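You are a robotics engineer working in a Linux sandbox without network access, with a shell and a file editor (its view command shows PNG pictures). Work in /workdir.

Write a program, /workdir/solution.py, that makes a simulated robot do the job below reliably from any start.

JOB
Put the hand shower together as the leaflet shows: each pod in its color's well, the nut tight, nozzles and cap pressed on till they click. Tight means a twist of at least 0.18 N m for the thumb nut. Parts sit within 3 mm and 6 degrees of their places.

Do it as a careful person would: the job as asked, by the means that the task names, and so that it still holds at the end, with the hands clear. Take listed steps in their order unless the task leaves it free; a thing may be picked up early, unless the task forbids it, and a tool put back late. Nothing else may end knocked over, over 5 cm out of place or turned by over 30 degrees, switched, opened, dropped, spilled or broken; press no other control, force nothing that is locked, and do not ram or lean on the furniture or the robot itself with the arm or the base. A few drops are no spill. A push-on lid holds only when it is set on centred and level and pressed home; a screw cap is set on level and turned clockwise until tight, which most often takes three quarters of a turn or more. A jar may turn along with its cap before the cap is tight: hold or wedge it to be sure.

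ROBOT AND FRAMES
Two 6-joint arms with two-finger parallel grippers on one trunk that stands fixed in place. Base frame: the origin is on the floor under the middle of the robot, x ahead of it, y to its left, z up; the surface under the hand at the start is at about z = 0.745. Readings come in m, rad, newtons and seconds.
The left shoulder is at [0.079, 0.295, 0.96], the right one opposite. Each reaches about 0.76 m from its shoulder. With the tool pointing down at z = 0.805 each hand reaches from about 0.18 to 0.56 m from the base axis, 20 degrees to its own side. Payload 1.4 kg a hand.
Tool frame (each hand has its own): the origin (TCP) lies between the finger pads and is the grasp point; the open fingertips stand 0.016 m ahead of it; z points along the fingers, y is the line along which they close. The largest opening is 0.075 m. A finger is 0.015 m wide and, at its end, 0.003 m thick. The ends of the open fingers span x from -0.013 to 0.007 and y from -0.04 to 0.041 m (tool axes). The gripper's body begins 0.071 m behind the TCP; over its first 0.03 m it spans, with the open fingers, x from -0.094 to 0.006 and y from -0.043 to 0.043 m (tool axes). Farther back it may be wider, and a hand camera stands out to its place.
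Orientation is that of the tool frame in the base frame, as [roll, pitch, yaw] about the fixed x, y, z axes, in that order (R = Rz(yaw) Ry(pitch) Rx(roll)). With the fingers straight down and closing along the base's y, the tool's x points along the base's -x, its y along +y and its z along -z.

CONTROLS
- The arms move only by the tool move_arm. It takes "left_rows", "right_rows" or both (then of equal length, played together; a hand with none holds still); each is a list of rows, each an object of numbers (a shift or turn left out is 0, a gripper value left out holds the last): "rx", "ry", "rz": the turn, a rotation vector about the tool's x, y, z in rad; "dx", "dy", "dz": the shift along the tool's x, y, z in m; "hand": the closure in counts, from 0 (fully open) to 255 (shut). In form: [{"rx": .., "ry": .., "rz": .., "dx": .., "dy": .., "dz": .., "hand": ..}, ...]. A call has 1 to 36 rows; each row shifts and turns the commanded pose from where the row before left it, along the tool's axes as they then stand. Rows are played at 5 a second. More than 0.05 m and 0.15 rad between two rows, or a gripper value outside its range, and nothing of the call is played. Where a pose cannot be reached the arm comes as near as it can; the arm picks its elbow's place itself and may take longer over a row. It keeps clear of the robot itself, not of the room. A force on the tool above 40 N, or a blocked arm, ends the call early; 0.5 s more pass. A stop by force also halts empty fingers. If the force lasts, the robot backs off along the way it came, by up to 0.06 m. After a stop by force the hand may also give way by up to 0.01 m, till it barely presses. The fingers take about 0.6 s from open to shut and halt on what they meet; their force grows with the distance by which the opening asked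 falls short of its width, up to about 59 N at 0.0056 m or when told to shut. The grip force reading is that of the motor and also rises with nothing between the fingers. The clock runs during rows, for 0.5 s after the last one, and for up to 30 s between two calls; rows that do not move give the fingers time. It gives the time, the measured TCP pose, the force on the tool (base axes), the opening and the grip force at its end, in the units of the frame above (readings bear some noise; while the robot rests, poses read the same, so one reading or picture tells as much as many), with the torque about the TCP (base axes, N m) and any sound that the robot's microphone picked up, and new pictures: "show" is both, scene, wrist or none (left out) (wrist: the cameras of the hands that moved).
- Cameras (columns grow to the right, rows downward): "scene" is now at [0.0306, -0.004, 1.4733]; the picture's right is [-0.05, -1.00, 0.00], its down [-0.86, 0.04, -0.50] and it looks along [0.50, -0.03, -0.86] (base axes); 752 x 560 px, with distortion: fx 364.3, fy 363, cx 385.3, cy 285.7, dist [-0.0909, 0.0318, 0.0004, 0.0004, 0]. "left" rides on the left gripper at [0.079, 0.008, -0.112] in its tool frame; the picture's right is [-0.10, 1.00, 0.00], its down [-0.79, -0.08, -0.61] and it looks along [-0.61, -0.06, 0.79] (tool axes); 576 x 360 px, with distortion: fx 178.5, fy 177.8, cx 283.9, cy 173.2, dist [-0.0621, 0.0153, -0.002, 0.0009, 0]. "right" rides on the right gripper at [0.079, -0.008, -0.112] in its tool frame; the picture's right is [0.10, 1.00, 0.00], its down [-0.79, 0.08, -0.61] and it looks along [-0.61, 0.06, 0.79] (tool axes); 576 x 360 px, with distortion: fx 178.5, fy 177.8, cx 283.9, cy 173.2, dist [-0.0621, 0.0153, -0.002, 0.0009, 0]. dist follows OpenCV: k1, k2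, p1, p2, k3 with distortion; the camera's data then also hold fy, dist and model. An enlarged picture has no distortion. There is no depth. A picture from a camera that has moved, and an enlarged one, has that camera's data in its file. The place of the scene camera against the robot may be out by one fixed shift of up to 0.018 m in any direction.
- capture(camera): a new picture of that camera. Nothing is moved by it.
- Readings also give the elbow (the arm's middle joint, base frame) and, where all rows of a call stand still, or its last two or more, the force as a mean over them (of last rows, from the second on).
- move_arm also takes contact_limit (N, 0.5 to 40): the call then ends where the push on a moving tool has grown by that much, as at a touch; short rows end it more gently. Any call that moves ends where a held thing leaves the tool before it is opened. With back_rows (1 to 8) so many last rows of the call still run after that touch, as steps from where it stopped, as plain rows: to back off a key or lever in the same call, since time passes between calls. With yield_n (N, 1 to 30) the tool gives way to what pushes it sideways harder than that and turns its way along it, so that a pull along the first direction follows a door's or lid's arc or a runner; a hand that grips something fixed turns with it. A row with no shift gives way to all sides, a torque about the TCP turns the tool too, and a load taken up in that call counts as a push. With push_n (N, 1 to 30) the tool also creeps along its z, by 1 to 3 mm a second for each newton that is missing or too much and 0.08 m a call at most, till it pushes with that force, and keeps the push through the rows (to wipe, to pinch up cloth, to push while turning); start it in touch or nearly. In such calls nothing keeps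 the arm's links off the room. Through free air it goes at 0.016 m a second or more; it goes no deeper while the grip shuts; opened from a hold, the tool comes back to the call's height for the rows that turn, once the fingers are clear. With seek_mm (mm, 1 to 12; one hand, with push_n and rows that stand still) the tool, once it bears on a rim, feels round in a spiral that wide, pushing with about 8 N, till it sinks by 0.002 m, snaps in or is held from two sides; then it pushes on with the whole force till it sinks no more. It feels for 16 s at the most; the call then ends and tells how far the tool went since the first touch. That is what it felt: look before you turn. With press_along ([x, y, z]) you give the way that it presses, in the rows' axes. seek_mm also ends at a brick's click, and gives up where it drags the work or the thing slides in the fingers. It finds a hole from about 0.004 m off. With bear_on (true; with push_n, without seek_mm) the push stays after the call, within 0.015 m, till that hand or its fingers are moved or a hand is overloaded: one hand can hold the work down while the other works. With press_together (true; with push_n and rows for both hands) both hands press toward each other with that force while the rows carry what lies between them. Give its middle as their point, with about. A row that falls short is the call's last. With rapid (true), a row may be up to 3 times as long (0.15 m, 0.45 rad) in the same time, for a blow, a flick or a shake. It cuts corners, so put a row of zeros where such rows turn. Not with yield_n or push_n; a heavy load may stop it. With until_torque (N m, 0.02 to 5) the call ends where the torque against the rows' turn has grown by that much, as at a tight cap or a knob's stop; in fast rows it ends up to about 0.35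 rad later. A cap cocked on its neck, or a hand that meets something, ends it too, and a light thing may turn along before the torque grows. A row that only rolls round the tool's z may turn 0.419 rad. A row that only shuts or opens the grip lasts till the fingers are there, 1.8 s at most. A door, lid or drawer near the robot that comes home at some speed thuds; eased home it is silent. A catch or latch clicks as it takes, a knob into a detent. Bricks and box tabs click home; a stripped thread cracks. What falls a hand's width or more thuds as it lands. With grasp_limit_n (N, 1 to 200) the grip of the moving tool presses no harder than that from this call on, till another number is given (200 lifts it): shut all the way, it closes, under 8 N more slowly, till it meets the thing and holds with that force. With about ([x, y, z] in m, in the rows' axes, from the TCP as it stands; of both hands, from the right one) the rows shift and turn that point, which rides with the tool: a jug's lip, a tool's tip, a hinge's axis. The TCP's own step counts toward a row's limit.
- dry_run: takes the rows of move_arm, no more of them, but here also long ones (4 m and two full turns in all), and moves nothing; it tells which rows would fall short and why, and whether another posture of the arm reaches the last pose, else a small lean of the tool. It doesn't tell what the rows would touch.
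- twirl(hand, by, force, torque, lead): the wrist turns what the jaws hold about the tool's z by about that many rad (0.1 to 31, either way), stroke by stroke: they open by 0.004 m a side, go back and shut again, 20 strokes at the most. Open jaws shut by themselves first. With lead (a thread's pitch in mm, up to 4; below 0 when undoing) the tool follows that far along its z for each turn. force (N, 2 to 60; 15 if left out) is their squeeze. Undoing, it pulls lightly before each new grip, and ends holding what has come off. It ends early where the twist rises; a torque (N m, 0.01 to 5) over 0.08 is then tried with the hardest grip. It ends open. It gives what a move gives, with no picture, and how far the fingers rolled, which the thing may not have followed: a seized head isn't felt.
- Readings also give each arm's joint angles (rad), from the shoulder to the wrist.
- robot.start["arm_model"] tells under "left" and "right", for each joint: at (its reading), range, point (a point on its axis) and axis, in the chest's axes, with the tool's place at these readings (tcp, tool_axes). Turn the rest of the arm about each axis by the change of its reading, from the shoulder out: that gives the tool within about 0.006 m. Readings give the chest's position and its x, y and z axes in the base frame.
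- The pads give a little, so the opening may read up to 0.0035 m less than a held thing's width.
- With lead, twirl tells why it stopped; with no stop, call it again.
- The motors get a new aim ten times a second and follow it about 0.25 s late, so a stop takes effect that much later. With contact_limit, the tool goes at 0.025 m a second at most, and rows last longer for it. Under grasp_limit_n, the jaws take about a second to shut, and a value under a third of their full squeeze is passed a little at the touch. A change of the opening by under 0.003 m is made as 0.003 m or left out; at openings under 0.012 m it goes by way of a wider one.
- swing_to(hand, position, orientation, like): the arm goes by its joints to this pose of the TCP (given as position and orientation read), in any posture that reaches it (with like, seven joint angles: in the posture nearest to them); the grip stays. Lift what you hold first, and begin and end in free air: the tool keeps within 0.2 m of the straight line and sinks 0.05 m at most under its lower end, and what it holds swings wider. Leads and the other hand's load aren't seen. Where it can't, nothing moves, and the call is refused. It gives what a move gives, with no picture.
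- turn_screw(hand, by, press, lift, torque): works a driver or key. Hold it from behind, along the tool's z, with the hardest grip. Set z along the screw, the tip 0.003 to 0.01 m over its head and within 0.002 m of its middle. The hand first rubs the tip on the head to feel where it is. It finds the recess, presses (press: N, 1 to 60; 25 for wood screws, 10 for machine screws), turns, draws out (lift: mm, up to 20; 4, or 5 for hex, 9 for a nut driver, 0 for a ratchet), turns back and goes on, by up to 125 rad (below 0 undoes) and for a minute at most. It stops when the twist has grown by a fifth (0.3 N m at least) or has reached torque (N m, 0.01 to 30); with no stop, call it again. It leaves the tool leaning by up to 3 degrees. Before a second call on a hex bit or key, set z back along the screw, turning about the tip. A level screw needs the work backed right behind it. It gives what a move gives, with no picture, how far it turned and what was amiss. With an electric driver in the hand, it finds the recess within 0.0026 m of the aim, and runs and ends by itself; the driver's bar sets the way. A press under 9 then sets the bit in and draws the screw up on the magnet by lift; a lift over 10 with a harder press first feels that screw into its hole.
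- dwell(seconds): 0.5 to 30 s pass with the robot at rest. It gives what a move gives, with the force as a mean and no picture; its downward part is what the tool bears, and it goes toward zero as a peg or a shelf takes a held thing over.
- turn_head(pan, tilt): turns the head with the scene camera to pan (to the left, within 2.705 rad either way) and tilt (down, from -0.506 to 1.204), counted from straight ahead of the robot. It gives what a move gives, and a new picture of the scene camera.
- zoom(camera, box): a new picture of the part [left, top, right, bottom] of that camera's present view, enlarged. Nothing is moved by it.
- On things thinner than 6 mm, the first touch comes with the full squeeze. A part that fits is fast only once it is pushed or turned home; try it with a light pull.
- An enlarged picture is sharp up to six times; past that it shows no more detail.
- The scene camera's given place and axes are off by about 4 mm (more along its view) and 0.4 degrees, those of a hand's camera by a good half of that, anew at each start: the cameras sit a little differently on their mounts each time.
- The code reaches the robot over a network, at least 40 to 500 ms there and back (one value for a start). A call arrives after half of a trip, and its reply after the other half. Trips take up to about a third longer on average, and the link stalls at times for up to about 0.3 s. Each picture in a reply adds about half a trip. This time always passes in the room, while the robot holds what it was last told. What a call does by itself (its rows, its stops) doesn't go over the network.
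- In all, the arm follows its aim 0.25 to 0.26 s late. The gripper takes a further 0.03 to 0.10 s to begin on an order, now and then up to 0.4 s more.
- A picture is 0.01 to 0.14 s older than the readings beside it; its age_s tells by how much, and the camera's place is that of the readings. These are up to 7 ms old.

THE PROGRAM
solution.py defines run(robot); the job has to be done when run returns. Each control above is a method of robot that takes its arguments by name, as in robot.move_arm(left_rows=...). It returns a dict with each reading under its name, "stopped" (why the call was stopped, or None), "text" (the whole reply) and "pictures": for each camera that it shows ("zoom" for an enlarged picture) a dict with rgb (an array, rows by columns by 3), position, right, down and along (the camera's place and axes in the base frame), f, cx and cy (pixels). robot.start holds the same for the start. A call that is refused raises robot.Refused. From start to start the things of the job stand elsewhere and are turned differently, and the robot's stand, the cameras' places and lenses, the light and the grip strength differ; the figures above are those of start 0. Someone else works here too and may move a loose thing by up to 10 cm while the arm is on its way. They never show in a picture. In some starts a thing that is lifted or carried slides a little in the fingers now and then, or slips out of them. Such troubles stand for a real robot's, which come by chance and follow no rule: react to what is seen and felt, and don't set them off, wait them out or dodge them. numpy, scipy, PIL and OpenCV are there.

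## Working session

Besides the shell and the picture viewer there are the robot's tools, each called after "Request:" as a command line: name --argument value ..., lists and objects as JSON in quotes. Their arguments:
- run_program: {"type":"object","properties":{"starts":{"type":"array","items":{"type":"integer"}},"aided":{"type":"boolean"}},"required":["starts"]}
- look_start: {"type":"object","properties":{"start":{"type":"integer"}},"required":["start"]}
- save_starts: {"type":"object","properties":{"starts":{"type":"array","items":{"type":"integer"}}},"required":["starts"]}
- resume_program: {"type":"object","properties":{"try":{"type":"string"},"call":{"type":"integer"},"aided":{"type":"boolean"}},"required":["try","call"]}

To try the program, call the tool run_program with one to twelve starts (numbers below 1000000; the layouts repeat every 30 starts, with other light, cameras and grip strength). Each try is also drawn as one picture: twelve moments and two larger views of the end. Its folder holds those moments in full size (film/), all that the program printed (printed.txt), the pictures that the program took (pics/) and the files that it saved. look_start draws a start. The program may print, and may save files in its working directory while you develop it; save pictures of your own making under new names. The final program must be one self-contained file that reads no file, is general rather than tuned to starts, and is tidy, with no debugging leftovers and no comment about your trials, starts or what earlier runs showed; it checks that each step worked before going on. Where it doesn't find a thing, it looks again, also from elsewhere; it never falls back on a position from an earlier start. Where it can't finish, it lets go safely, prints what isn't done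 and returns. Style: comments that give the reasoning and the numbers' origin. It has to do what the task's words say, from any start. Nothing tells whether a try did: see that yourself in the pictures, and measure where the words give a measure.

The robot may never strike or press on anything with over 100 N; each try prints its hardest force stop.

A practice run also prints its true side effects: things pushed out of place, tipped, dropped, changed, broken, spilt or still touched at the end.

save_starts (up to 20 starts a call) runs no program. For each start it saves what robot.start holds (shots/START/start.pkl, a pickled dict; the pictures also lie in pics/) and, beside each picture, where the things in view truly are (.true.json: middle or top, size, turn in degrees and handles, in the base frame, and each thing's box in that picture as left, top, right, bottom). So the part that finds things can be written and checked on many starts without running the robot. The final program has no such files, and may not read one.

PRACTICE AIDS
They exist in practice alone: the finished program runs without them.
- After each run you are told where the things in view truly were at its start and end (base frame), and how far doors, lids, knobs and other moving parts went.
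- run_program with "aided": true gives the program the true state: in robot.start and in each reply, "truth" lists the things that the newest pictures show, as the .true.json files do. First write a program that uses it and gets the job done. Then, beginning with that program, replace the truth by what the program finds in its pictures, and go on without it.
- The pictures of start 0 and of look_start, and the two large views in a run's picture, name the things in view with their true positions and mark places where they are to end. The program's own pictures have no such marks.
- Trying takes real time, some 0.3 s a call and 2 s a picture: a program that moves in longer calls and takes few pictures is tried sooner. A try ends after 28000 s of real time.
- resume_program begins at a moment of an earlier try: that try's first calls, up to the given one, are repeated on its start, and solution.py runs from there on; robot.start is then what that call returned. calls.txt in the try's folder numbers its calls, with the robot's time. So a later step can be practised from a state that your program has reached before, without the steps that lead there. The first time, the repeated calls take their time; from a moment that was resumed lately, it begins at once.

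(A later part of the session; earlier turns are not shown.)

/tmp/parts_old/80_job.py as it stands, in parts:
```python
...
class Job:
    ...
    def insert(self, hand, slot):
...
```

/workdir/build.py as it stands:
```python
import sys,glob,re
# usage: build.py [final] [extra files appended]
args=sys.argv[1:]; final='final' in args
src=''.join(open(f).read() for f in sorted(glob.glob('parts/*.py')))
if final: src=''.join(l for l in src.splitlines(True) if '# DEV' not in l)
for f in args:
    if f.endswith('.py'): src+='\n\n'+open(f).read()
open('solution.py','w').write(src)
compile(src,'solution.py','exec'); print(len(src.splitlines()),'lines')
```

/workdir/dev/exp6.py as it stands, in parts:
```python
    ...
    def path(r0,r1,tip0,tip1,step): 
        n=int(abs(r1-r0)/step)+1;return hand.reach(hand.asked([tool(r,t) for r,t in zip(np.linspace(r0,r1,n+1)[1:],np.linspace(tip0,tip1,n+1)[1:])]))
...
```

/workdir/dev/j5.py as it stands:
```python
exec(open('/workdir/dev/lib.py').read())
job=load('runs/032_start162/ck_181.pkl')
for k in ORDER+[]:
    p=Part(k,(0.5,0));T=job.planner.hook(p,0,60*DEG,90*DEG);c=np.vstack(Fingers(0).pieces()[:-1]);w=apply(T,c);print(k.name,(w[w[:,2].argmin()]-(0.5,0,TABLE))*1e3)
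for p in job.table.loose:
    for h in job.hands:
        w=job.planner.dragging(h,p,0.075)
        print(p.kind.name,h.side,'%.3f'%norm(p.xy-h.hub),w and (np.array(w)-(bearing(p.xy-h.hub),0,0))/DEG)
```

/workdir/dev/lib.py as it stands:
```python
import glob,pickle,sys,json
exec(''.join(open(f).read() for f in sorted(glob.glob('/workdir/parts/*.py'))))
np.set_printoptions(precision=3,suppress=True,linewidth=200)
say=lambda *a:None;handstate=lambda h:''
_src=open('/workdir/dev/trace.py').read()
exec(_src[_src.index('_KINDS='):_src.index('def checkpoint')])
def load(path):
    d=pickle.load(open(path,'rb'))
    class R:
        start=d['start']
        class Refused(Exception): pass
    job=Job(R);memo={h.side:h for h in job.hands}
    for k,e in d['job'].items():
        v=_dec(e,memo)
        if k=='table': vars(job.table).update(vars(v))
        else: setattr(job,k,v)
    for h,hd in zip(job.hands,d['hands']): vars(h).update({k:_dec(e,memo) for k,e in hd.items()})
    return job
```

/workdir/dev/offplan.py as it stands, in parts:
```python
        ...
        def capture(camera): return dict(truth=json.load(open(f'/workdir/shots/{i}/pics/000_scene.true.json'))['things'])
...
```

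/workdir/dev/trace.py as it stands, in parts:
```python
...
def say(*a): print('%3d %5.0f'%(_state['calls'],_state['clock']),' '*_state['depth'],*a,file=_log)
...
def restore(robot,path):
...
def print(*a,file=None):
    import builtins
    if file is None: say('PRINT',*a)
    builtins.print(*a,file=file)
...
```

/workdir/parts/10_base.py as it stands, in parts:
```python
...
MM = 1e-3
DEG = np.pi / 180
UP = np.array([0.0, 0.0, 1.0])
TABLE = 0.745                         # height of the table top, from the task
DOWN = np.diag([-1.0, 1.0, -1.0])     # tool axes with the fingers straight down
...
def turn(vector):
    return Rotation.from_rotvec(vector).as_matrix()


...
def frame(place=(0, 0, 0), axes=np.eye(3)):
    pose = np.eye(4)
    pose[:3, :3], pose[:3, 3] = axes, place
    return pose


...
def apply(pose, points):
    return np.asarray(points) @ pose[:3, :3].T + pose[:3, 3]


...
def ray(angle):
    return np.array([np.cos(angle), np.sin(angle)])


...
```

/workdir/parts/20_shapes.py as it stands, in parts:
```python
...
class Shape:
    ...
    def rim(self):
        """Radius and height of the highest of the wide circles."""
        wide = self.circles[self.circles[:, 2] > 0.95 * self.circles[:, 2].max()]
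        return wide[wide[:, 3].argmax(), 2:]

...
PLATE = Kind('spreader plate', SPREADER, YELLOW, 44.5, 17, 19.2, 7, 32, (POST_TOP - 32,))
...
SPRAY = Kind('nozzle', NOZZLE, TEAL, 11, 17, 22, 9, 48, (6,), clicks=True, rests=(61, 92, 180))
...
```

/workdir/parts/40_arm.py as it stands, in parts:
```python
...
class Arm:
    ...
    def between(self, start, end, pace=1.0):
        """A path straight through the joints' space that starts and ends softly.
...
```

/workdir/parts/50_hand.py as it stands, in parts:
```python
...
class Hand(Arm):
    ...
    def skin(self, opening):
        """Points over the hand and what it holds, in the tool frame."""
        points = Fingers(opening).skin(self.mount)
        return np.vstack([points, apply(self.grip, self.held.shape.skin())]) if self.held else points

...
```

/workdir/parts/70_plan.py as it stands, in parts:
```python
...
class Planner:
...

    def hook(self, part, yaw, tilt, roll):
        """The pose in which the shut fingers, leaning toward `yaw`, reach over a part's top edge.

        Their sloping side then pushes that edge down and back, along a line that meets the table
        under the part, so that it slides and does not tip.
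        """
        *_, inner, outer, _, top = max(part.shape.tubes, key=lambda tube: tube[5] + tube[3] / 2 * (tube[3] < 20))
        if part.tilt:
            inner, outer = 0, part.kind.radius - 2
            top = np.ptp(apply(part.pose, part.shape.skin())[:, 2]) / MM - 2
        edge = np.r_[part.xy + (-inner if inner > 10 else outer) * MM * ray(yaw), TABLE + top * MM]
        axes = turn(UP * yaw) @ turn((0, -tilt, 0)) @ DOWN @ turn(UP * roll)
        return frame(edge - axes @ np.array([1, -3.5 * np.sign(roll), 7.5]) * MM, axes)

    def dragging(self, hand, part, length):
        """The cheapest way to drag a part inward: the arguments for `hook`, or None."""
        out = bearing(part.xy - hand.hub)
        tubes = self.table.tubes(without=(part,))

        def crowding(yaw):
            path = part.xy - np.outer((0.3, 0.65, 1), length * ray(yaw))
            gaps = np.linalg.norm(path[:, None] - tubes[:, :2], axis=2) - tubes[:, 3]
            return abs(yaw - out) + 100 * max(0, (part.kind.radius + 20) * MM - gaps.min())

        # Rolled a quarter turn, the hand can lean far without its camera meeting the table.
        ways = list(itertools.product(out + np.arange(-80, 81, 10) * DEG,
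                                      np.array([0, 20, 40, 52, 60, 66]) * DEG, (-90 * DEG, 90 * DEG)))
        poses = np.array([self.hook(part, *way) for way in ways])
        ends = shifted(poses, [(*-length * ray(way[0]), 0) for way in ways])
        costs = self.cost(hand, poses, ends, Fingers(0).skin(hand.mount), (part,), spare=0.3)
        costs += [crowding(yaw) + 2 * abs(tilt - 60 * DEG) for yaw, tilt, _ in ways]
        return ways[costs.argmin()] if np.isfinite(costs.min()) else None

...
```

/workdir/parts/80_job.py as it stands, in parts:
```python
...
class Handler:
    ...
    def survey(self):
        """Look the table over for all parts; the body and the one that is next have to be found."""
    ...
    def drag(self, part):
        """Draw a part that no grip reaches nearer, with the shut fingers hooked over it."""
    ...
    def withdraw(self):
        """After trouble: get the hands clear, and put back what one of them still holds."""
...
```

```bash
cd /workdir && cat > /tmp/ed1.py <<'E'
import sys,os;sys.path.insert(0,'/workdir/dev');from ed import *
B,S,V,O,A,H,T,P,J,X=sorted(os.listdir('parts'))
between(P,"    def hook(self","    def dragging(self",'''    def hook(self, part, yaw, tilt, roll, short):
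        """The pose in which the shut fingers, leaning toward `yaw`, reach over a part's top edge.

        Their sloping side then pushes that edge down and back, along a line that meets the table
        under the part, so that it slides and does not tip. Where the arm is too `short` for that,
        the fingertips press on the part's near side and take it along by friction.
        """
        *_, inner, outer, _, top = max(part.shape.tubes, key=lambda tube: (tube[5], tube[3]))
        beyond, touch = -inner if inner > 10 else outer, (1, -3.5 * np.sign(roll), 7.5)
        if part.tilt % 180:
            beyond, top = part.kind.radius - 2, np.ptp(apply(part.pose, part.shape.skin())[:, 2]) / MM - 2
        if short:
            radius, top = part.shape.rim()
            beyond, touch = min(0, 10 - radius), (5.5, -2.5 * np.sign(roll), 15.5)
        axes = turn(UP * yaw) @ turn((0, -tilt, 0)) @ DOWN @ turn(UP * roll)
        return frame(np.r_[part.xy, TABLE] + (np.r_[beyond * ray(yaw), top] - axes @ touch) * MM, axes)

''')
sub(P,"""np.array([0, 20, 40, 52, 60, 66]) * DEG, (-90 * DEG, 90 * DEG)))""","""np.array([0, 20, 40, 52, 60, 66]) * DEG, (-90 * DEG, 90 * DEG), (0, 1)))""")
sub(P,"""2 * abs(tilt - 60 * DEG) for yaw, tilt, _ in ways]""","""2 * abs(tilt - 60 * DEG) + 5 * short for yaw, tilt, _, short in ways]""")
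E
python3 /tmp/ed1.py && sed -i 's/60\*DEG,90\*DEG)/60*DEG,90*DEG,0)/; s/,0,0))\/DEG/,0,0,0))\/DEG/' dev/j5.py && ./py dev/j5.py | head -16; cat dev/e26.py; cat > dev/e32.py <<'E'
def truth(*words):
    r=_job.robot.capture(camera='scene')
    for t in r.get('truth',[]):
        if any(w in t['name'] for w in words): say('TRUE',t['name'],np.array(t['centre'])*1e3,t['tilt'])
def run(robot):
    global _job
    job=_job=restore(robot,'/workdir/runs/032_start162/ck_181.pkl')
    for kind in (PLATE,SPRAY):
        for _ in range(2):
            part=max((p for p in job.table.loose if p.kind is kind),key=lambda p:p.xy[0])
            try: job.drag(part)
            except (Trouble,Tipped) as e:
                print(e);job.withdraw();job.survey()
            truth(kind.name[:6])
E
python3 build.py dev/trace.py dev/e32.py
```

```text
white pod [21.428  5.5   22.866]
black pod [21.428  5.5   22.866]
orange pod [21.428  5.5   22.866]
spacer ring [-38.072   5.5    15.866]
spreader plate [17.028  5.5   13.866]
rotor [-2.972  5.5    9.866]
face plate [20.428  5.5   26.366]
thumb nut [15.428  5.5   14.866]
nozzle [17.428  5.5   13.466]
nozzle [17.428  5.5   13.466]
nozzle [17.428  5.5   13.466]
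nozzle [17.428  5.5   13.466]
cap [14.428  5.5   11.366]
spreader plate left 0.747 [ 0.    52.    90.    57.296]
spreader plate right 0.977 None
rotor left 0.361 [-40.  60. -90.   0.]
import glob
def run(robot):
    c=np.array(robot.start['arm_model']['left']['tcp']) if 0 else None
    truth=robot.turn_head(pan=0.0,tilt=0.95)['truth']
    for d in glob.glob('/workdir/runs/025_start*'):
        t0=pickle.load(open(d+'/survey.pkl','rb'))['truth']
        if norm(np.array(t0[0]['centre'])-truth[0]['centre'])<0.003: break
    job=restore(robot,max(glob.glob(d+'/ck_*.pkl'),key=lambda f:int(f.split('_')[-1][:-4])));T=job.table
    job.persist(job.survey)
    K={'white':PODS[0],'black':PODS[1],'orange':PODS[2],'nozzle':SPRAY,'nut':THUMB,'cap':COVER}
    for t in truth:
        if t['tilt']:
            k=[k for w,k in K.items() if w in t['name']][0];at=[Part(k,t['centre'][:2])]
            def step():
                at[0]=p=min((p for p in T.loose if p.kind is k),key=lambda p:norm(p.xy-at[0].xy));job.ferry(p,job.hands)
            print('RIGHT',t['name'],t['tilt'])
            try: job.persist(step)
            except Hopeless: print('hopeless');job.withdraw()
    job.park();print([(t['name'],t['tilt']) for t in job.robot.turn_head(pan=0.0,tilt=0.95)['truth'] if t['tilt']])
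2218 lines
```

Request:
resume_program --try "032_start162" --call 181 --aided true

```text
start 162: the program ran to its end; ended at 436 s after 70 calls; force stops 0; side effects: none; picture: runs/033_start162/film.png
truly, at the start (base frame, m): hand shower body middle [0.555, -0.039, 0.783], turned -84.0 degrees; white filter pod middle [0.558, 0.336, 0.758], turned 62.0 degrees; black filter pod middle [0.472, 0.403, 0.758], turned -104.0 degrees; orange filter pod middle [0.437, 0.154, 0.758], turned 84.0 degrees; spacer ring middle [0.569, 0.222, 0.754], turned -131.0 degrees; spreader plate middle [0.795, 0.325, 0.754], turned -20.0 degrees; rotor middle [0.421, 0.294, 0.752], turned -99.0 degrees; face plate middle [0.623, -0.37, 0.76], turned -25.0 degrees; spray nozzle middle [0.423, 0.093, 0.754], turned 58.0 degrees; spray nozzle middle [0.405, -0.08, 0.754], turned -147.0 degrees; spray nozzle middle [0.741, -0.045, 0.754], turned 11.0 degrees; spray nozzle middle [0.4, -0.03, 0.754], turned -21.0 degrees; thumb nut middle [0.525, -0.208, 0.754], turned -100.0 degrees; center cap middle [0.588, -0.241, 0.752], turned -79.0 degrees; glass shade middle [0.47, -0.645, 0.775], turned -73.0 degrees
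truly, at the end (base frame, m): hand shower body middle [0.416, -0.105, 0.783], turned -84.0 degrees; white filter pod middle [0.436, -0.028, 0.764], turned 63.0 degrees; black filter pod middle [0.392, -0.009, 0.764], turned -178.0 degrees; orange filter pod middle [0.396, -0.057, 0.764], turned 175.0 degrees; spacer ring middle [0.408, -0.031, 0.771], turned -146.0 degrees; spreader plate middle [0.681, 0.32, 0.754], turned -20.0 degrees; rotor middle [0.421, 0.294, 0.752], turned -99.0 degrees; face plate middle [0.623, -0.37, 0.76], turned -25.0 degrees; spray nozzle middle [0.423, 0.093, 0.754], turned 58.0 degrees; spray nozzle middle [0.393, -0.282, 0.754], turned -177.0 degrees; spray nozzle middle [0.618, -0.094, 0.754], turned 12.0 degrees; spray nozzle middle [0.38, 0.063, 0.754], turned 38.0 degrees; thumb nut middle [0.525, -0.208, 0.754], turned -100.0 degrees; center cap middle [0.588, -0.241, 0.752], turned -79.0 degrees; leaflet middle [0.897, -0.02, 0.878], turned -90.0 degrees
```

```bash
cd /workdir && cut -c1-200 runs/033_start162/log.txt
```

```text
  1   315  drag spreader plate@[821.1 340.8]
  1   315   approach left spreader plate@[821.1 340.8] [776.2 333.3  14.5]
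  2   321    travel left to [731.5 331.3  49.5] tcp[727.1 329.0  43.1] F[-2.4  0.4 -0.2] Mz 0.00 w 17.6
  4   322    measure spreader plate q0.79 dx [-3.4 -1.1  0.0  3.8  1.2  2.0  0.3 -3.6  0.2] at [817.7 339.7] -0.0 err [18.4  8.7  1.0 -1.3 -0.9  1.4]
  6   326   move to [776.3 332.0  26.5] tcp[776.0 332.4  29.1] F[-1.1  0.0  0.3] Mz 0.01 w 0.0
  7   326   measure spreader plate q0.76 dx [-0.0  0.2  0.0  0.1 -0.6 -0.3 -0.1 -0.2 -0.1] at [817.7 339.9] -0.0 err [18.5  8.2  0.7 -1.4 -1.2  1.3]
  8   328   dip 0.01542 [ 1.0  0.0 15.5] tcp[774.2 331.4  22.2] F[-3.5 -0.1  1.6] Mz -0.02 w 0.0
  9   330   dip 0.008647 [ 1.0  0.0 15.5] tcp[772.1 331.2  15.1] F[-2.5  0.6  1.6] Mz -0.02 w 0.0
 10   334   move to [697.2 327.8  15.1] tcp[695.1 329.6  10.3] F[ 4.7  0.7 -0.4] Mz 0.01 w 0.0
 12   337   move to [695.1 329.9  45.0] tcp[696.8 330.0  47.8] F[0.3 0.7 0.6] Mz 0.00 w 0.0
 13   337   measure spreader plate q0.51 dx [24.7  1.0  0.0 -9.4 -0.4  1.6  0.4 -0.6  0.0] at [767.5 337.5] -0.0 err [ 9.1  7.8  2.3 -1.0 -1.7  1.4]
 14   337  TRUE spreader plate [757.0 325.0 754.0] 0
 14   337  drag spreader plate@[767.5 337.5]
 14   337   approach left spreader plate@[767.5 337.5] [772.3 338.8  23.8]
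 16   347    travel left to [711.7 336.2  58.8] tcp[708.6 333.1  55.2] F[-1.6 -1.6 -0.8] Mz -0.02 w 0.0
 18   348    measure spreader plate q0.78 dx [-1.0  0.4  0.0  0.7 -0.3  1.5 -0.1  0.3 -0.0] at [766.5 338.0] -0.0 err [ 9.8  7.5  3.8 -1.1 -1.4  1.3]
 20   352   move to [774.6 339.6  35.8] tcp[774.4 339.0  39.6] F[-1.2 -0.4  0.5] Mz -0.02 w 0.0
 21   352   measure spreader plate q0.68 dx [-0.2  0.3  0.0  0.6 -1.3 -1.1  0.0  0.1 -0.0] at [766.3 338.3] -0.0 err [10.4  6.2  2.7 -1.1 -1.3  1.3]
 22   355   move to [774.5 340.2  33.2] tcp[773.9 337.9  36.8] F[-1.0 -0.4  0.4] Mz -0.01 w 0.0
 23   355   measure spreader plate q0.70 dx [ 0.1 -0.1 -0.0 -0.0  0.1 -0.3 -0.0 -0.0  0.0] at [766.4 338.2] -0.0 err [10.4  6.3  2.5 -1.1 -1.3  1.3]
 24   358   move to [774.8 341.0  32.8] tcp[774.2 339.2  36.2] F[-2.7  0.7  0.9] Mz -0.03 w 0.0
 25   358   measure spreader plate q0.67 dx [ 0.0  0.8  0.0  0.0 -0.3 -0.1 -0.0  0.0 -0.0] at [766.4 339.1] -0.0 err [10.4  5.9  2.3 -1.1 -1.3  1.3]
 26   361   move to [775.0 342.0  32.7] tcp[775.0 339.5  36.6] F[-5.0 -0.9  0.4] Mz 0.02 w 0.0
 27   361   measure spreader plate q0.67 dx [-1.5 -0.0  0.0  0.5  0.0  0.1 -0.0  0.0  0.0] at [765.0 339.1] 0.0 err [10.9  6.0  2.4 -1.1 -1.3  1.3]
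 28   364   move to [773.4 342.2  32.5] tcp[773.1 338.7  36.5] F[ 0.2 -0.3  0.4] Mz -0.02 w 0.0
 29   364   measure spreader plate q0.68 dx [-0.2 -0.4  0.0  0.1  0.1 -0.1 -0.0 -0.0  0.0] at [764.8 338.7] 0.0 err [11.0  6.0  2.4 -1.1 -1.3  1.3]
 30   366   dip 0.01369 [ 1.0  0.0 15.5] tcp[772.9 339.4  35.4] F[-1.7  0.0  1.5] Mz 0.00 w 0.0
 31   368   dip 0.01262 [ 1.0  0.0 15.5] tcp[769.4 339.2  22.5] F[-5.3 -0.9  3.1] Mz 0.01 w 0.0
 32   371   move to [694.5 336.0  22.5] tcp[694.6 333.2  22.9] F[ 3.8 -0.2 -0.9] Mz -0.02 w 0.0
 34   374   move to [694.8 332.2  57.8] tcp[695.8 331.5  61.3] F[0.7 0.1 0.0] Mz 0.01 w 0.0
 35   374   measure spreader plate q0.84 dx [ 0.6 -3.0  0.0 -0.2  0.8  0.8 -0.0  0.1  0.1] at [690.4 332.4] 0.0 err [10.8  6.9  3.2 -1.2 -1.2  1.4]
 36   374  TRUE spreader plate [681.0 320.0 754.0] 0
 36   374  drag nozzle@[765.7 -40.2]
 36   374   approach right nozzle@[765.7 -40.2] [769.1 -37.1  22.8]
 40   390    travel right to [705.2 -74.5  55.8] tcp[705.2 -75.4  55.5] F[ 0.0  0.0 -0.5] Mz -0.04 w 28.8
 42   392    recognise False 0 -0
 42   392    measure nozzle q0.81 dx [-2.0 -0.6 -0.0  2.8  0.9  6.2  0.2 -0.9 -0.7] at [763.7 -40.8] -0.0 err [21.7  6.9  4.1 -0.5 -2.2 -0.7]
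 44   396   move to [770.0 -36.6  34.8] tcp[772.2 -37.3  39.7] F[ 0.4 -0.3  0.4] Mz -0.03 w 0.0
 45   396   measure nozzle q0.74 dx [-0.2  0.0 -0.0  1.0  0.0 -0.8  0.0 -0.1 -0.1] at [763.5 -40.8] -0.0 err [22.7  6.9  3.3 -0.4 -2.4 -0.8]
 46   400   move to [768.4 -36.1  31.6] tcp[769.2 -36.9  35.2] F[-2.4 -1.4  1.2] Mz 0.03 w 0.0
 47   400   measure nozzle q0.75 dx [-0.1 -0.0  0.0  0.1  0.0  0.2 -0.0 -0.0 -0.0] at [763.4 -40.9] -0.0 err [22.8  6.9  3.5 -0.4 -2.4 -0.8]
 48   402   dip 0.01234 [ 1.0  0.0 15.5] tcp[768.2 -37.1  30.6] F[-2.6 -1.4  1.6] Mz 0.04 w 0.0
 49   404   dip 0.008726 [ 1.0  0.0 15.5] tcp[766.4 -38.3  23.2] F[-3.5 -1.5  2.7] Mz 0.00 w 0.0
 50   408   move to [701.6 -76.1  23.2] tcp[701.3 -72.0  23.9] F[ 3.2  1.5 -1.1] Mz -0.06 w 0.0
 52   410   move to [701.3 -71.1  58.9] tcp[703.3 -70.0  62.1] F[-0.5  0.4  0.5] Mz -0.01 w 0.0
 53   410   recognise False 0 -0
 53   410   measure nozzle q0.43 dx [ 7.1  4.7 -0.0 -2.6 -1.7 -2.4  0.8 -0.5 -0.0] at [705.8 -74.0] -0.0 err [20.2  5.3  1.1  0.4 -2.9 -0.8]
 54   410  TRUE spray nozzle [423.0  93.0 754.0] 0
 54   410  TRUE spray nozzle [ 393.0 -282.0  754.0] 0
 54   410  TRUE spray nozzle [688.0 -66.0 754.0] 0
 54   410  TRUE spray nozzle [380.0  63.0 754.0] 0
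 54   410  drag nozzle@[705.8 -74.0]
 54   410   approach right nozzle@[705.8 -74.0] [710.4 -71.3  23.4]
 55   416    travel right to [656.5 -90.3  56.4] tcp[658.6 -90.1  57.6] F[ 1.5  0.3 -0.5] Mz 0.03 w 0.0
 57   418    recognise False 0 -0
 57   418    measure nozzle q0.80 dx [ 1.7  4.2  0.0 -2.3 -1.8  3.3 -0.6  0.4 -0.8] at [707.5 -69.8] -0.0 err [17.9  3.4  4.3 -0.3 -2.5 -1.6]
 59   422   move to [715.1 -65.8  35.4] tcp[716.4 -65.7  39.4] F[-0.8 -0.3  0.2] Mz 0.02 w 0.0
 60   422   measure nozzle q0.73 dx [-0.2  0.4 -0.0  0.9 -1.8 -0.8  0.1  0.0  0.0] at [707.3 -69.4] -0.0 err [18.8  1.7  3.5 -0.2 -2.5 -1.5]
 61   425   move to [714.1 -65.4  32.7] tcp[714.9 -66.4  34.6] F[-0.2 -0.5  0.1] Mz 0.04 w 0.0
 62   425   measure nozzle q0.74 dx [-0.0 -0.0 -0.0 -0.0  0.1  0.0  0.0  0.0  0.0] at [707.3 -69.4] -0.0 err [18.7  1.8  3.5 -0.2 -2.5 -1.5]
 63   428   move to [714.2 -65.0  33.0] tcp[715.5 -66.3  35.2] F[-1.4 -0.9  0.1] Mz -0.03 w 0.0
 64   428   measure nozzle q0.73 dx [ 0.0 -0.2  0.0 -0.0  0.1  0.1  0.0  0.0  0.0] at [707.3 -69.6] -0.0 err [18.7  1.8  3.6 -0.2 -2.4 -1.5]
 65   430   dip 0.01159 [ 1.0  0.0 15.5] tcp[712.6 -67.4  24.2] F[-2.1 -0.7  1.6] Mz -0.02 w 0.0
 66   433   move to [641.9 -92.4  24.2] tcp[642.9 -93.1  23.4] F[ 3.7  0.5 -1.3] Mz 0.04 w 0.0
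 68   436   move to [643.2 -93.3  58.3] tcp[646.0 -92.7  60.4] F[ 1.7  0.6 -0.6] Mz 0.03 w 0.0
 69   436   recognise False 0 -0
 69   436   measure nozzle q0.78 dx [ 1.2 -2.2 -0.0 -0.3  0.4  1.0 -0.0 -0.0  0.0] at [637.8 -96.8] -0.0 err [18.5  2.3  4.6 -0.2 -2.5 -1.5]
 70   436  TRUE spray nozzle [423.0  93.0 754.0] 0
 70   436  TRUE spray nozzle [ 393.0 -282.0  754.0] 0
 70   436  TRUE spray nozzle [618.0 -94.0 754.0] 0
 70   436  TRUE spray nozzle [380.0  63.0 754.0] 0
```

```bash
cd /workdir && ls && ls parts dev | head -150 && wc -l parts/* && cat parts/10_base.py parts/20_shapes.py
```

```text
build.py
dev
geo.py
kin.py
mont.py
old
parts
pics
py
runs
shots
solution.py
src
start0
v
dev:
an1.py
an2.py
an3.py
an4.py
approaches.pkl
c1.py
c2.py
c3.py
c4.py
c5.py
c6.py
c7.py
c8.py
e20.py
e21.py
e22.py
e25.py
e26.py
e30.py
e31.py
e32.py
ed.py
exp1.py
exp2.py
exp3.py
exp4.py
exp5.py
exp6.py
exp7.py
f1.py
g1.py
g2.py
g3.py
g4.py
g5.py
g6.py
g7.py
g8.py
g_body.py
geo2.py
h1.py
h2.py
h3.py
h4.py
h5.py
heldnuts.pkl
i1.py
i2.py
i3.py
i4.py
j1.py
j2.py
j3.py
j4.py
j5.py
k1.py
k2.py
lib.py
mock.py
nuts.pkl
offplan.py
s1.py
s2.py
s3.py
s4.py
s5.py
show.py
trace.py

parts:
10_base.py
20_shapes.py
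30_vision.py
35_overview.py
40_arm.py
50_hand.py
60_table.py
70_plan.py
80_job.py
90_steps.py
    94 parts/10_base.py
   291 parts/20_shapes.py
   195 parts/30_vision.py
   163 parts/35_overview.py
   188 parts/40_arm.py
   279 parts/50_hand.py
    37 parts/60_table.py
   190 parts/70_plan.py
   250 parts/80_job.py
   366 parts/90_steps.py
  2053 total
"""Assemble the hand shower with two soft, sticky arms."""
import contextlib
import itertools
from dataclasses import dataclass

import cv2
import numpy as np
from scipy.spatial import ConvexHull
from scipy.spatial.transform import Rotation

MM = 1e-3
DEG = np.pi / 180
UP = np.array([0.0, 0.0, 1.0])
TABLE = 0.745                         # height of the table top, from the task
DOWN = np.diag([-1.0, 1.0, -1.0])     # tool axes with the fingers straight down
ROUND = np.arange(24) * 15 * DEG      # the yaws tried where a yaw is free or unknown


class Trouble(Exception):
    """A step did not work; it may be tried again after a fresh look."""


class Stopped(Trouble):
    """The robot ended a move early."""


class Tipped(Exception):
    """A part lies another way up than was thought, so the step has to be planned anew."""


class Hopeless(Exception):
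    """The job cannot be finished."""


# ---------------------------------------------------------------- rigid motions

def turn(vector):
    return Rotation.from_rotvec(vector).as_matrix()


def turn_vector(matrix):
    return Rotation.from_matrix(matrix).as_rotvec()


def frame(place=(0, 0, 0), axes=np.eye(3)):
    pose = np.eye(4)
    pose[:3, :3], pose[:3, 3] = axes, place
    return pose


def inverse(pose):
    return frame(-pose[:3, :3].T @ pose[:3, 3], pose[:3, :3].T)


def apply(pose, points):
    return np.asarray(points) @ pose[:3, :3].T + pose[:3, 3]


def shifted(poses, shift):
    poses = np.array(poses)
    poses[..., :3, 3] += shift
    return poses


def nudged(pose, x):
    """A pose shifted by x[:3] and turned about its origin by x[3:], both in its parent's axes."""
    return frame(pose[:3, 3] + x[:3], turn(x[3:]) @ pose[:3, :3])


def standing(xy, yaw=0.0, height=0.0):
    """Pose of an upright thing whose foot is `height` above the table."""
    return frame((xy[0], xy[1], TABLE + height), turn(UP * yaw))


def ray(angle):
    return np.array([np.cos(angle), np.sin(angle)])


def bearing(vector):
    return float(np.arctan2(vector[1], vector[0]))


def wrap(angle, period=2 * np.pi):
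    return (angle + period / 2) % period - period / 2


def lean(pose):
    """Angle between a pose's z axis and the vertical."""
    return float(np.arccos(np.clip(pose[2, 2], -1, 1)))


def norm(vector):
    return float(np.linalg.norm(vector))


# ---------------------------------------------------------------- the parts' shapes

class Shape:
    """Edges that a camera can see on a thing, and the solids that hide edges.

    Given in mm, z up from the thing's foot. tubes: (x, y, inner r, outer r, z0, z1);
    circles: (x, y, r, z); lines: two ends; rods, whose outlines are edges: two ends (x, y, z, r).
    """

    def __init__(self, tubes=(), circles=(), rods=(), lines=()):
        self.tubes = np.array(tubes, float).reshape(-1, 6)
        self.circles = np.array(circles, float).reshape(-1, 4)
        self.rods = np.array(rods, float).reshape(-1, 2, 4)
        self.lines = np.array(lines, float).reshape(-1, 2, 3)

    def __add__(self, other):
        return Shape(*(np.concatenate([getattr(self, field), getattr(other, field)])
                       for field in ('tubes', 'circles', 'rods', 'lines')))

    def moved(self, x, y, z, yaw=0.0):
        shape = Shape() + self
        for field in vars(shape).values():
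            field[..., :2] = field[..., :2] @ turn(UP * yaw)[:2, :2].T + (x, y)
        shape.tubes[:, 4:] += z
        shape.circles[:, 3] += z
        shape.rods[..., 2] += z
        shape.lines[..., 2] += z
        return shape

    def rim(self):
        """Radius and height of the highest of the wide circles."""
        wide = self.circles[self.circles[:, 2] > 0.95 * self.circles[:, 2].max()]
        return wide[wide[:, 3].argmax(), 2:]

    def skin(self):
        """Points (m) round the tubes' rims."""
        return np.array([(*((x, y) + outer * ray(angle)), z) for x, y, _, outer, *ends in self.tubes
                         for angle in np.linspace(0, 2 * np.pi, 4 + int(outer / 3), endpoint=False)
                         for z in ends]) * MM

    def edges(self, eye):
        """Points (m) and directions along the edges that are in sight from `eye`."""
        points, directions = [], []
        for x, y, radius, z in self.circles:
            count = int(np.clip(6 * radius, 10, 170))
            round_ = ray(np.arange(count) * 2 * np.pi / count).T
            points.append(np.c_[(x, y) + radius * round_, np.full(count, z)])
            directions.append(np.c_[-round_[:, 1], round_[:, 0], np.zeros(count)])
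        lines = list(self.lines)
        for rod in self.rods:
            ends, radii = rod[:, :3], rod[:, 3:]
            axis = (ends[1] - ends[0]) / norm(ends[1] - ends[0])
            side = np.cross(axis, eye / MM - ends[0])
            if norm(side) > 1.2 * radii.max():
                forward = radii.mean() / norm(side)
                side /= norm(side)
                for aside in np.sqrt(1 - forward ** 2) * np.array([1, -1]):
                    lines.append(ends + radii * (forward * np.cross(side, axis) + aside * side))
        for start, end in lines:
            count = max(2, int(norm(end - start) / 1.6))
            points.append(start + (np.arange(count)[:, None] + 0.5) / count * (end - start))
            directions.append(np.tile((end - start) / norm(end - start), (count, 1)))
        points, directions = np.vstack(points) * MM, np.vstack(directions)
        seen = ~self.hides(eye, points)
        return points[seen], directions[seen]

    def hides(self, eye, points, grow=-0.2):
        """Which points lie behind a solid; it is shrunk a little so as not to hide its own edges."""
        points, sight = points / MM, (eye - points) / MM
        rise = np.where(np.abs(sight[:, 2]) < 1e-6, 1e-6, sight[:, 2])
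        flat = sight[:, :2]
        hidden = np.zeros(len(points), bool)
        for x, y, inner, outer, z0, z1 in self.tubes:
            ends = (np.array([[z0 - grow], [z1 + grow]]) - points[:, 2]) / rise
            enter, leave = np.maximum(ends.min(0), 0), np.minimum(ends.max(0), 1)
            offset = points[:, :2] - (x, y)
            nearest = -(offset * flat).sum(1) / ((flat * flat).sum(1) + 1e-9)
            along = np.array([np.clip(nearest, enter, np.maximum(enter, leave)), enter, leave])
            radius = np.linalg.norm(offset + along[..., None] * flat, axis=2)
            hidden |= (leave > enter) & (radius[0] < outer + grow) & (radius.max(0) > inner - grow)
        return hidden


def wall(radius, z0, z1):
    return [((0, 0, z0, radius), (0, 0, z1, radius))]


def square(half, z):
    corners = [(half, half, z), (-half, half, z), (-half, -half, z), (half, -half, z)]
    return [(corners[i - 1], corners[i]) for i in range(4)]


# Sizes in mm, measured by fitting these shapes to enlarged pictures of the parts.
# The body's x axis runs along its handle.
FLOOR, WELL_TOP, RIM, POST_TOP, ROD_TOP = 6.0, 12.5, 22.0, 64.0, 76.0
WELLS = [28 * ray(angle * DEG) for angle in (90, 210, 330)]
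HOLES = [35 * ray(angle * DEG) for angle in (0, 90, 180, 270)]

BODY = Shape(
    tubes=[(0, 0, 50.3, 54.75, 0, RIM), (0, 0, 0, 54.75, 0, FLOOR), (0, 0, 0, 4.2, 0, POST_TOP),
           (0, 0, 0, 3, 0, ROD_TOP - 1)] + [(x, y, 14.7, 17.1, FLOOR, WELL_TOP) for x, y in WELLS]
    + [(x, 0, 0, 9.5, 0, 22) for x in range(65, 200, 16)],
    circles=[(0, 0, 54.75, RIM), (0, 0, 51, RIM), (0, 0, 50, FLOOR), (0, 0, 54.75, 3.4),
             (0, 0, 2, ROD_TOP)]
    + [(x, y, r, z) for x, y in WELLS
       for r, z in ((17.1, WELL_TOP), (15.55, WELL_TOP), (17.1, FLOOR), (14.4, FLOOR))],
    rods=wall(3, POST_TOP, ROD_TOP - 2) + [((95, 0, 10.5, 11.5), (185, 0, 10.5, 11.5))],
    lines=square(4, POST_TOP)
    + [((x, y, FLOOR), (x, y, POST_TOP)) for x in (-4, 4) for y in (-4, 4)])
POD = Shape(tubes=[(0, 0, 0, 14, 0, 26)], circles=[(0, 0, 14, 26), (0, 0, 14, 1.2)],
            rods=wall(14, 1.2, 26))
RING = Shape(tubes=[(0, 0, 45.5, 55, 5, 19), (0, 0, 45.5, 49.5, 0, 19)],
             circles=[(0, 0, 55, 19), (0, 0, 45.5, 19), (0, 0, 55, 5), (0, 0, 45.5, 0)],
             rods=wall(55, 5, 19))
SPREADER = Shape(tubes=[(0, 0, 6.2, 44.5, 0, 3), (0, 0, 6.2, 9.6, 0, 17)],
                 circles=[(0, 0, 44.5, 3), (0, 0, 9.6, 17), (0, 0, 6.2, 17), (0, 0, 9.6, 3)],
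                 rods=wall(9.6, 3, 17))
ROTOR = Shape(tubes=[(0, 0, 10.4, 23.6, 0, 13)],
              circles=[(0, 0, 23.6, 13), (0, 0, 13.6, 13), (0, 0, 10.4, 13), (0, 0, 23.6, 0),
                       (0, 0, 10.4, 0)],
              rods=wall(23.6, 0, 13))
FACE = Shape(tubes=[(0, 0, 0, 55, 0, 17), (0, 0, 0, 54, 0, 18), (0, 0, 0, 13, 0, 29.5)],
             circles=[(0, 0, 54, 18), (0, 0, 55, 0), (0, 0, 13, 29.5), (0, 0, 13, 18)]
             + [(x, y, 9, 18) for x, y in HOLES],
             rods=wall(55, 0, 17), lines=square(4.25, 29.5))
NUT = Shape(tubes=[(0, 0, 0, 13, 0, 12), (0, 0, 0, 8, 0, 18)],
            circles=[(0, 0, 13, 12.4), (0, 0, 12.3, 0), (0, 0, 8.05, 18), (0, 0, 8, 12.2),
                     (0, 0, 3.27, 17.85), (0, 0, 3.3, 0)],
            rods=wall(13.3, 0.7, 12) + wall(8, 12, 18))
NOZZLE = Shape(tubes=[(0, 0, 0, 11, 5.7, 15.6), (0, 0, 0, 8, 0.9, 15.6), (0, 0, 0, 7, 0, 16.6),
                      (0, 0, 0, 10, 5.7, 16.6)],
               circles=[(0, 0, 11, 15.6), (0, 0, 11, 5.7), (0, 0, 10, 16.6), (0, 0, 8, 5.7),
                        (0, 0, 7, 0)],
               rods=wall(11, 5.7, 15.6) + wall(8, 0.9, 5.7))
CAP = Shape(tubes=[(0, 0, 0, 12.5, 0, 11.5), (0, 0, 0, 7, 0, 14.5)],
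            circles=[(0, 0, 12.5, 11.5), (0, 0, 12.5, 0), (0, 0, 9.6, 0)], rods=wall(12.5, 0, 11.5))


@dataclass(frozen=True)
class Kind:
    """What is known of a sort of part; lengths in mm."""
    name: str
    shape: Shape
    colour: tuple        # of its top, as red, green and blue over those of the table beside it
    radius: float        # of its footprint
    height: float
    width: float         # between the pads
    tip: float           # height of the fingertips above its foot when it is gripped
    seat: float = 0.0    # height of its foot above the table once it is fitted
    entries: tuple = ()  # heights above the seat at which it passes into something narrow
    offset: float = 0.0  # from its axis to where it is gripped
    symmetry: int = 0    # in how many yaws it looks the same; 0 if it is round
    clicks: bool = False
    rests: tuple = ()    # angles (degrees) from upright at which it can come to rest after a fall
    pattern: str = ''    # the end that is not plain, where its outline does not tell the ends apart

    @property
    def waist(self):
        """The point on its axis by which it is gripped when it has fallen over."""
        return UP * max(self.shape.tubes[0, 4:].mean(), 8) * MM

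    def resting(self, tilt):
        """Its pose when it has tipped toward x by `tilt`, with its waist over the origin."""
        axes = turn((0, tilt, 0))
        lowest = (self.shape.tubes[:, 4:] * np.cos(tilt) - self.shape.tubes[:, 3:4] * np.sin(tilt)).min()
        return frame((-axes[0] @ self.waist, 0, -lowest * MM), axes)


WHITE, BLACK, CHROME = (1.45,) * 3, (0.42,) * 3, ()     # chrome mirrors whatever is about
ORANGE, BLUE, YELLOW = (1.4, 0.87, 0.5), (0.38, 0.58, 1.05), (1.45, 1.3, 0.57)
RED, TEAL = (0.9, 0.33, 0.3), (0.41, 1.02, 1.0)

SHOWER = Kind('body', BODY, CHROME, 55, ROD_TOP, 8, 30, symmetry=1)
PODS = [Kind(name, POD, colour, 14, 26, 28, 13, FLOOR, (WELL_TOP - FLOOR,), rests=(90, 180),
             pattern='top')
        for name, colour in (('white pod', WHITE), ('black pod', BLACK), ('orange pod', ORANGE))]
SPACER = Kind('spacer ring', RING, BLUE, 55, 19, 9.5, 8, RIM - 5, (5,), offset=50.25)
PLATE = Kind('spreader plate', SPREADER, YELLOW, 44.5, 17, 19.2, 7, 32, (POST_TOP - 32,))
WHEEL = Kind('rotor', ROTOR, RED, 23.6, 13, 47.2, 4.5, 35, (14,))
FRONT = Kind('face plate', FACE, CHROME, 55, 29.5, 26, 21.5, 36, (26, 14), symmetry=4)
THUMB = Kind('thumb nut', NUT, BLACK, 13.6, 18, 26.6, 3.5, 65.7, (10.3,), rests=(90, 131, 180))
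SPRAY = Kind('nozzle', NOZZLE, TEAL, 11, 17, 22, 9, 48, (6,), clicks=True, rests=(61, 92, 180))
COVER = Kind('cap', CAP, WHITE, 12.5, 15, 25, 4, 77.5, (6,), clicks=True, rests=(90, 180),
             pattern='foot')
ORDER = [*PODS, SPACER, PLATE, WHEEL, FRONT, THUMB, *[SPRAY] * 4, COVER]     # as on the leaflet


class Part:
    """A loose part, or the body with all that is fitted to it: where and how it rests."""

    def __init__(self, kind, xy, yaw=0.0, tilt=0, shape=None):
        self.kind, self.xy, self.yaw = kind, np.array(xy, float), yaw
        self.tilt = tilt         # degrees from upright, toward its yaw
        self.shape = shape or kind.shape
        self.doubt = 5 * MM      # of its place

    def corrected(self, x):
        """Its pose if it is off by x[:2] and turned by x[2]."""
        return standing(self.xy + x[:2], self.yaw + x[2]) @ self.kind.resting(self.tilt * DEG)

    @property
    def pose(self):
        return self.corrected(np.zeros(3))

    def stances(self):
        """The part in all the ways in which it may have come to rest here."""
        return [Part(self.kind, self.xy, yaw, tilt) for tilt in (0, *self.kind.rests)
                for yaw in (ROUND if tilt % 180 else (0,))]

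    def tubes(self):
        """Its solids as upright tubes: x, y, inner and outer radius, top (m, base frame)."""
        tubes = self.shape.tubes * MM
        tops = apply(standing(self.xy, self.yaw), tubes[:, [0, 1, 5]])
        return np.c_[tops[:, :2], tubes[:, 2:4], tops[:, 2]]


@dataclass(eq=False)
class Seat:
    """A part's place in the body: x, y and the height of its foot (mm), and its yaw there."""
    kind: Kind
    xy: np.ndarray
    height: float
    twist: float = 0.0

    def pose(self, body, height=None):
        """The part's pose there, or at another height (m) above the table."""
        height = self.height * MM if height is None else height
        return body.pose @ frame((*self.xy * MM, height), turn(UP * self.twist))


def assembled(seats):
    return sum((seat.kind.shape.moved(*seat.xy, seat.height, seat.twist) for seat in seats), BODY)


class Fingers:
    """The two fingers at a given opening, in the tool frame (mm).

    Each is a triangular plate, 3 mm thick at its tip. The outline was triangulated from the
    hand camera at several openings. Rows: z, x of the edge toward the camera, x of the far
    edge, thickness.
    """
    SECTIONS = np.array([(15.5, 6.5, 5, 2.5), (12, 6.8, -2.5, 3), (-14, 8.3, -28, 7),
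                         (-45, 10, -58, 17), (-66, 11, -94, 25)])

    def __init__(self, opening):
        self.half = opening / MM / 2

    def corners(self, side, sections=SECTIONS):
        return np.array([(x, side * (self.half + y), z) for z, near, far, thick in sections
                         for x in (near, far) for y in (0, thick)]) * MM

    def pieces(self):
        """Corner points of convex pieces; the last is the gripper's body (from the task)."""
        body = np.array(list(itertools.product((-94, 10), (-62, 62), (-66, -100)))) * MM
        return [self.corners(side, self.SECTIONS[rows]) for side in (1, -1)
                for rows in (slice(0, 3), slice(2, 5))] + [body]

    def hides(self, eye, points):
        hidden = np.zeros(len(points), bool)
        for piece in self.pieces():
            planes = ConvexHull(piece).equations
            outside = points @ planes[:, :3].T + planes[:, 3]
            rate = (eye - points) @ planes[:, :3].T
            crossing = -outside / np.where(np.abs(rate) < 1e-9, 1e-9, rate)
            enter = np.where(rate < 0, crossing, 0).max(1).clip(0)
            hidden |= enter < np.where(rate >= 0, crossing, 1).min(1).clip(max=1)
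        return hidden

    def outline(self):
        """The edges by which the open fingers stand out against the table."""
        lines = []
        for side in (1, -1):
            outer = [(near, side * (self.half + thick), z) for z, near, _, thick in self.SECTIONS]
            inner = [(far, side * self.half, z) for z, _, far, _ in self.SECTIONS]
            end = (outer[0][0], side * (self.half + 0.4), outer[0][2])
            lines += [(outer[0], outer[2]), (outer[2], outer[3]), (outer[0], end), (end, inner[1]),
                      (inner[1], inner[2])]
        return Shape(lines=lines)

    def skin(self, camera):
        """Points over the hand's underside, the camera's housing included, for clearances."""
        z = np.r_[15.5, 12:-19:-3, -26:-67:-8]
        near, far, thick = (np.interp(-z, -self.SECTIONS[:, 0], self.SECTIONS[:, i])
                            for i in (1, 2, 3))
        points = [np.c_[near + share * (far - near), side * (self.half + out * thick), z]
                  for side in (1, -1) for share in (0, 0.33, 0.67, 1) for out in (0, 1)]
        points.append([(x, y, -68) for x in np.linspace(-94, 6, 6) for y in np.linspace(-43, 43, 5)])
        housing = np.array(list(itertools.product((-13, 0, 13), (-13, 0, 13), (-26, 0)))) * MM
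        return np.vstack([np.vstack(points) * MM, apply(camera, housing)])
```

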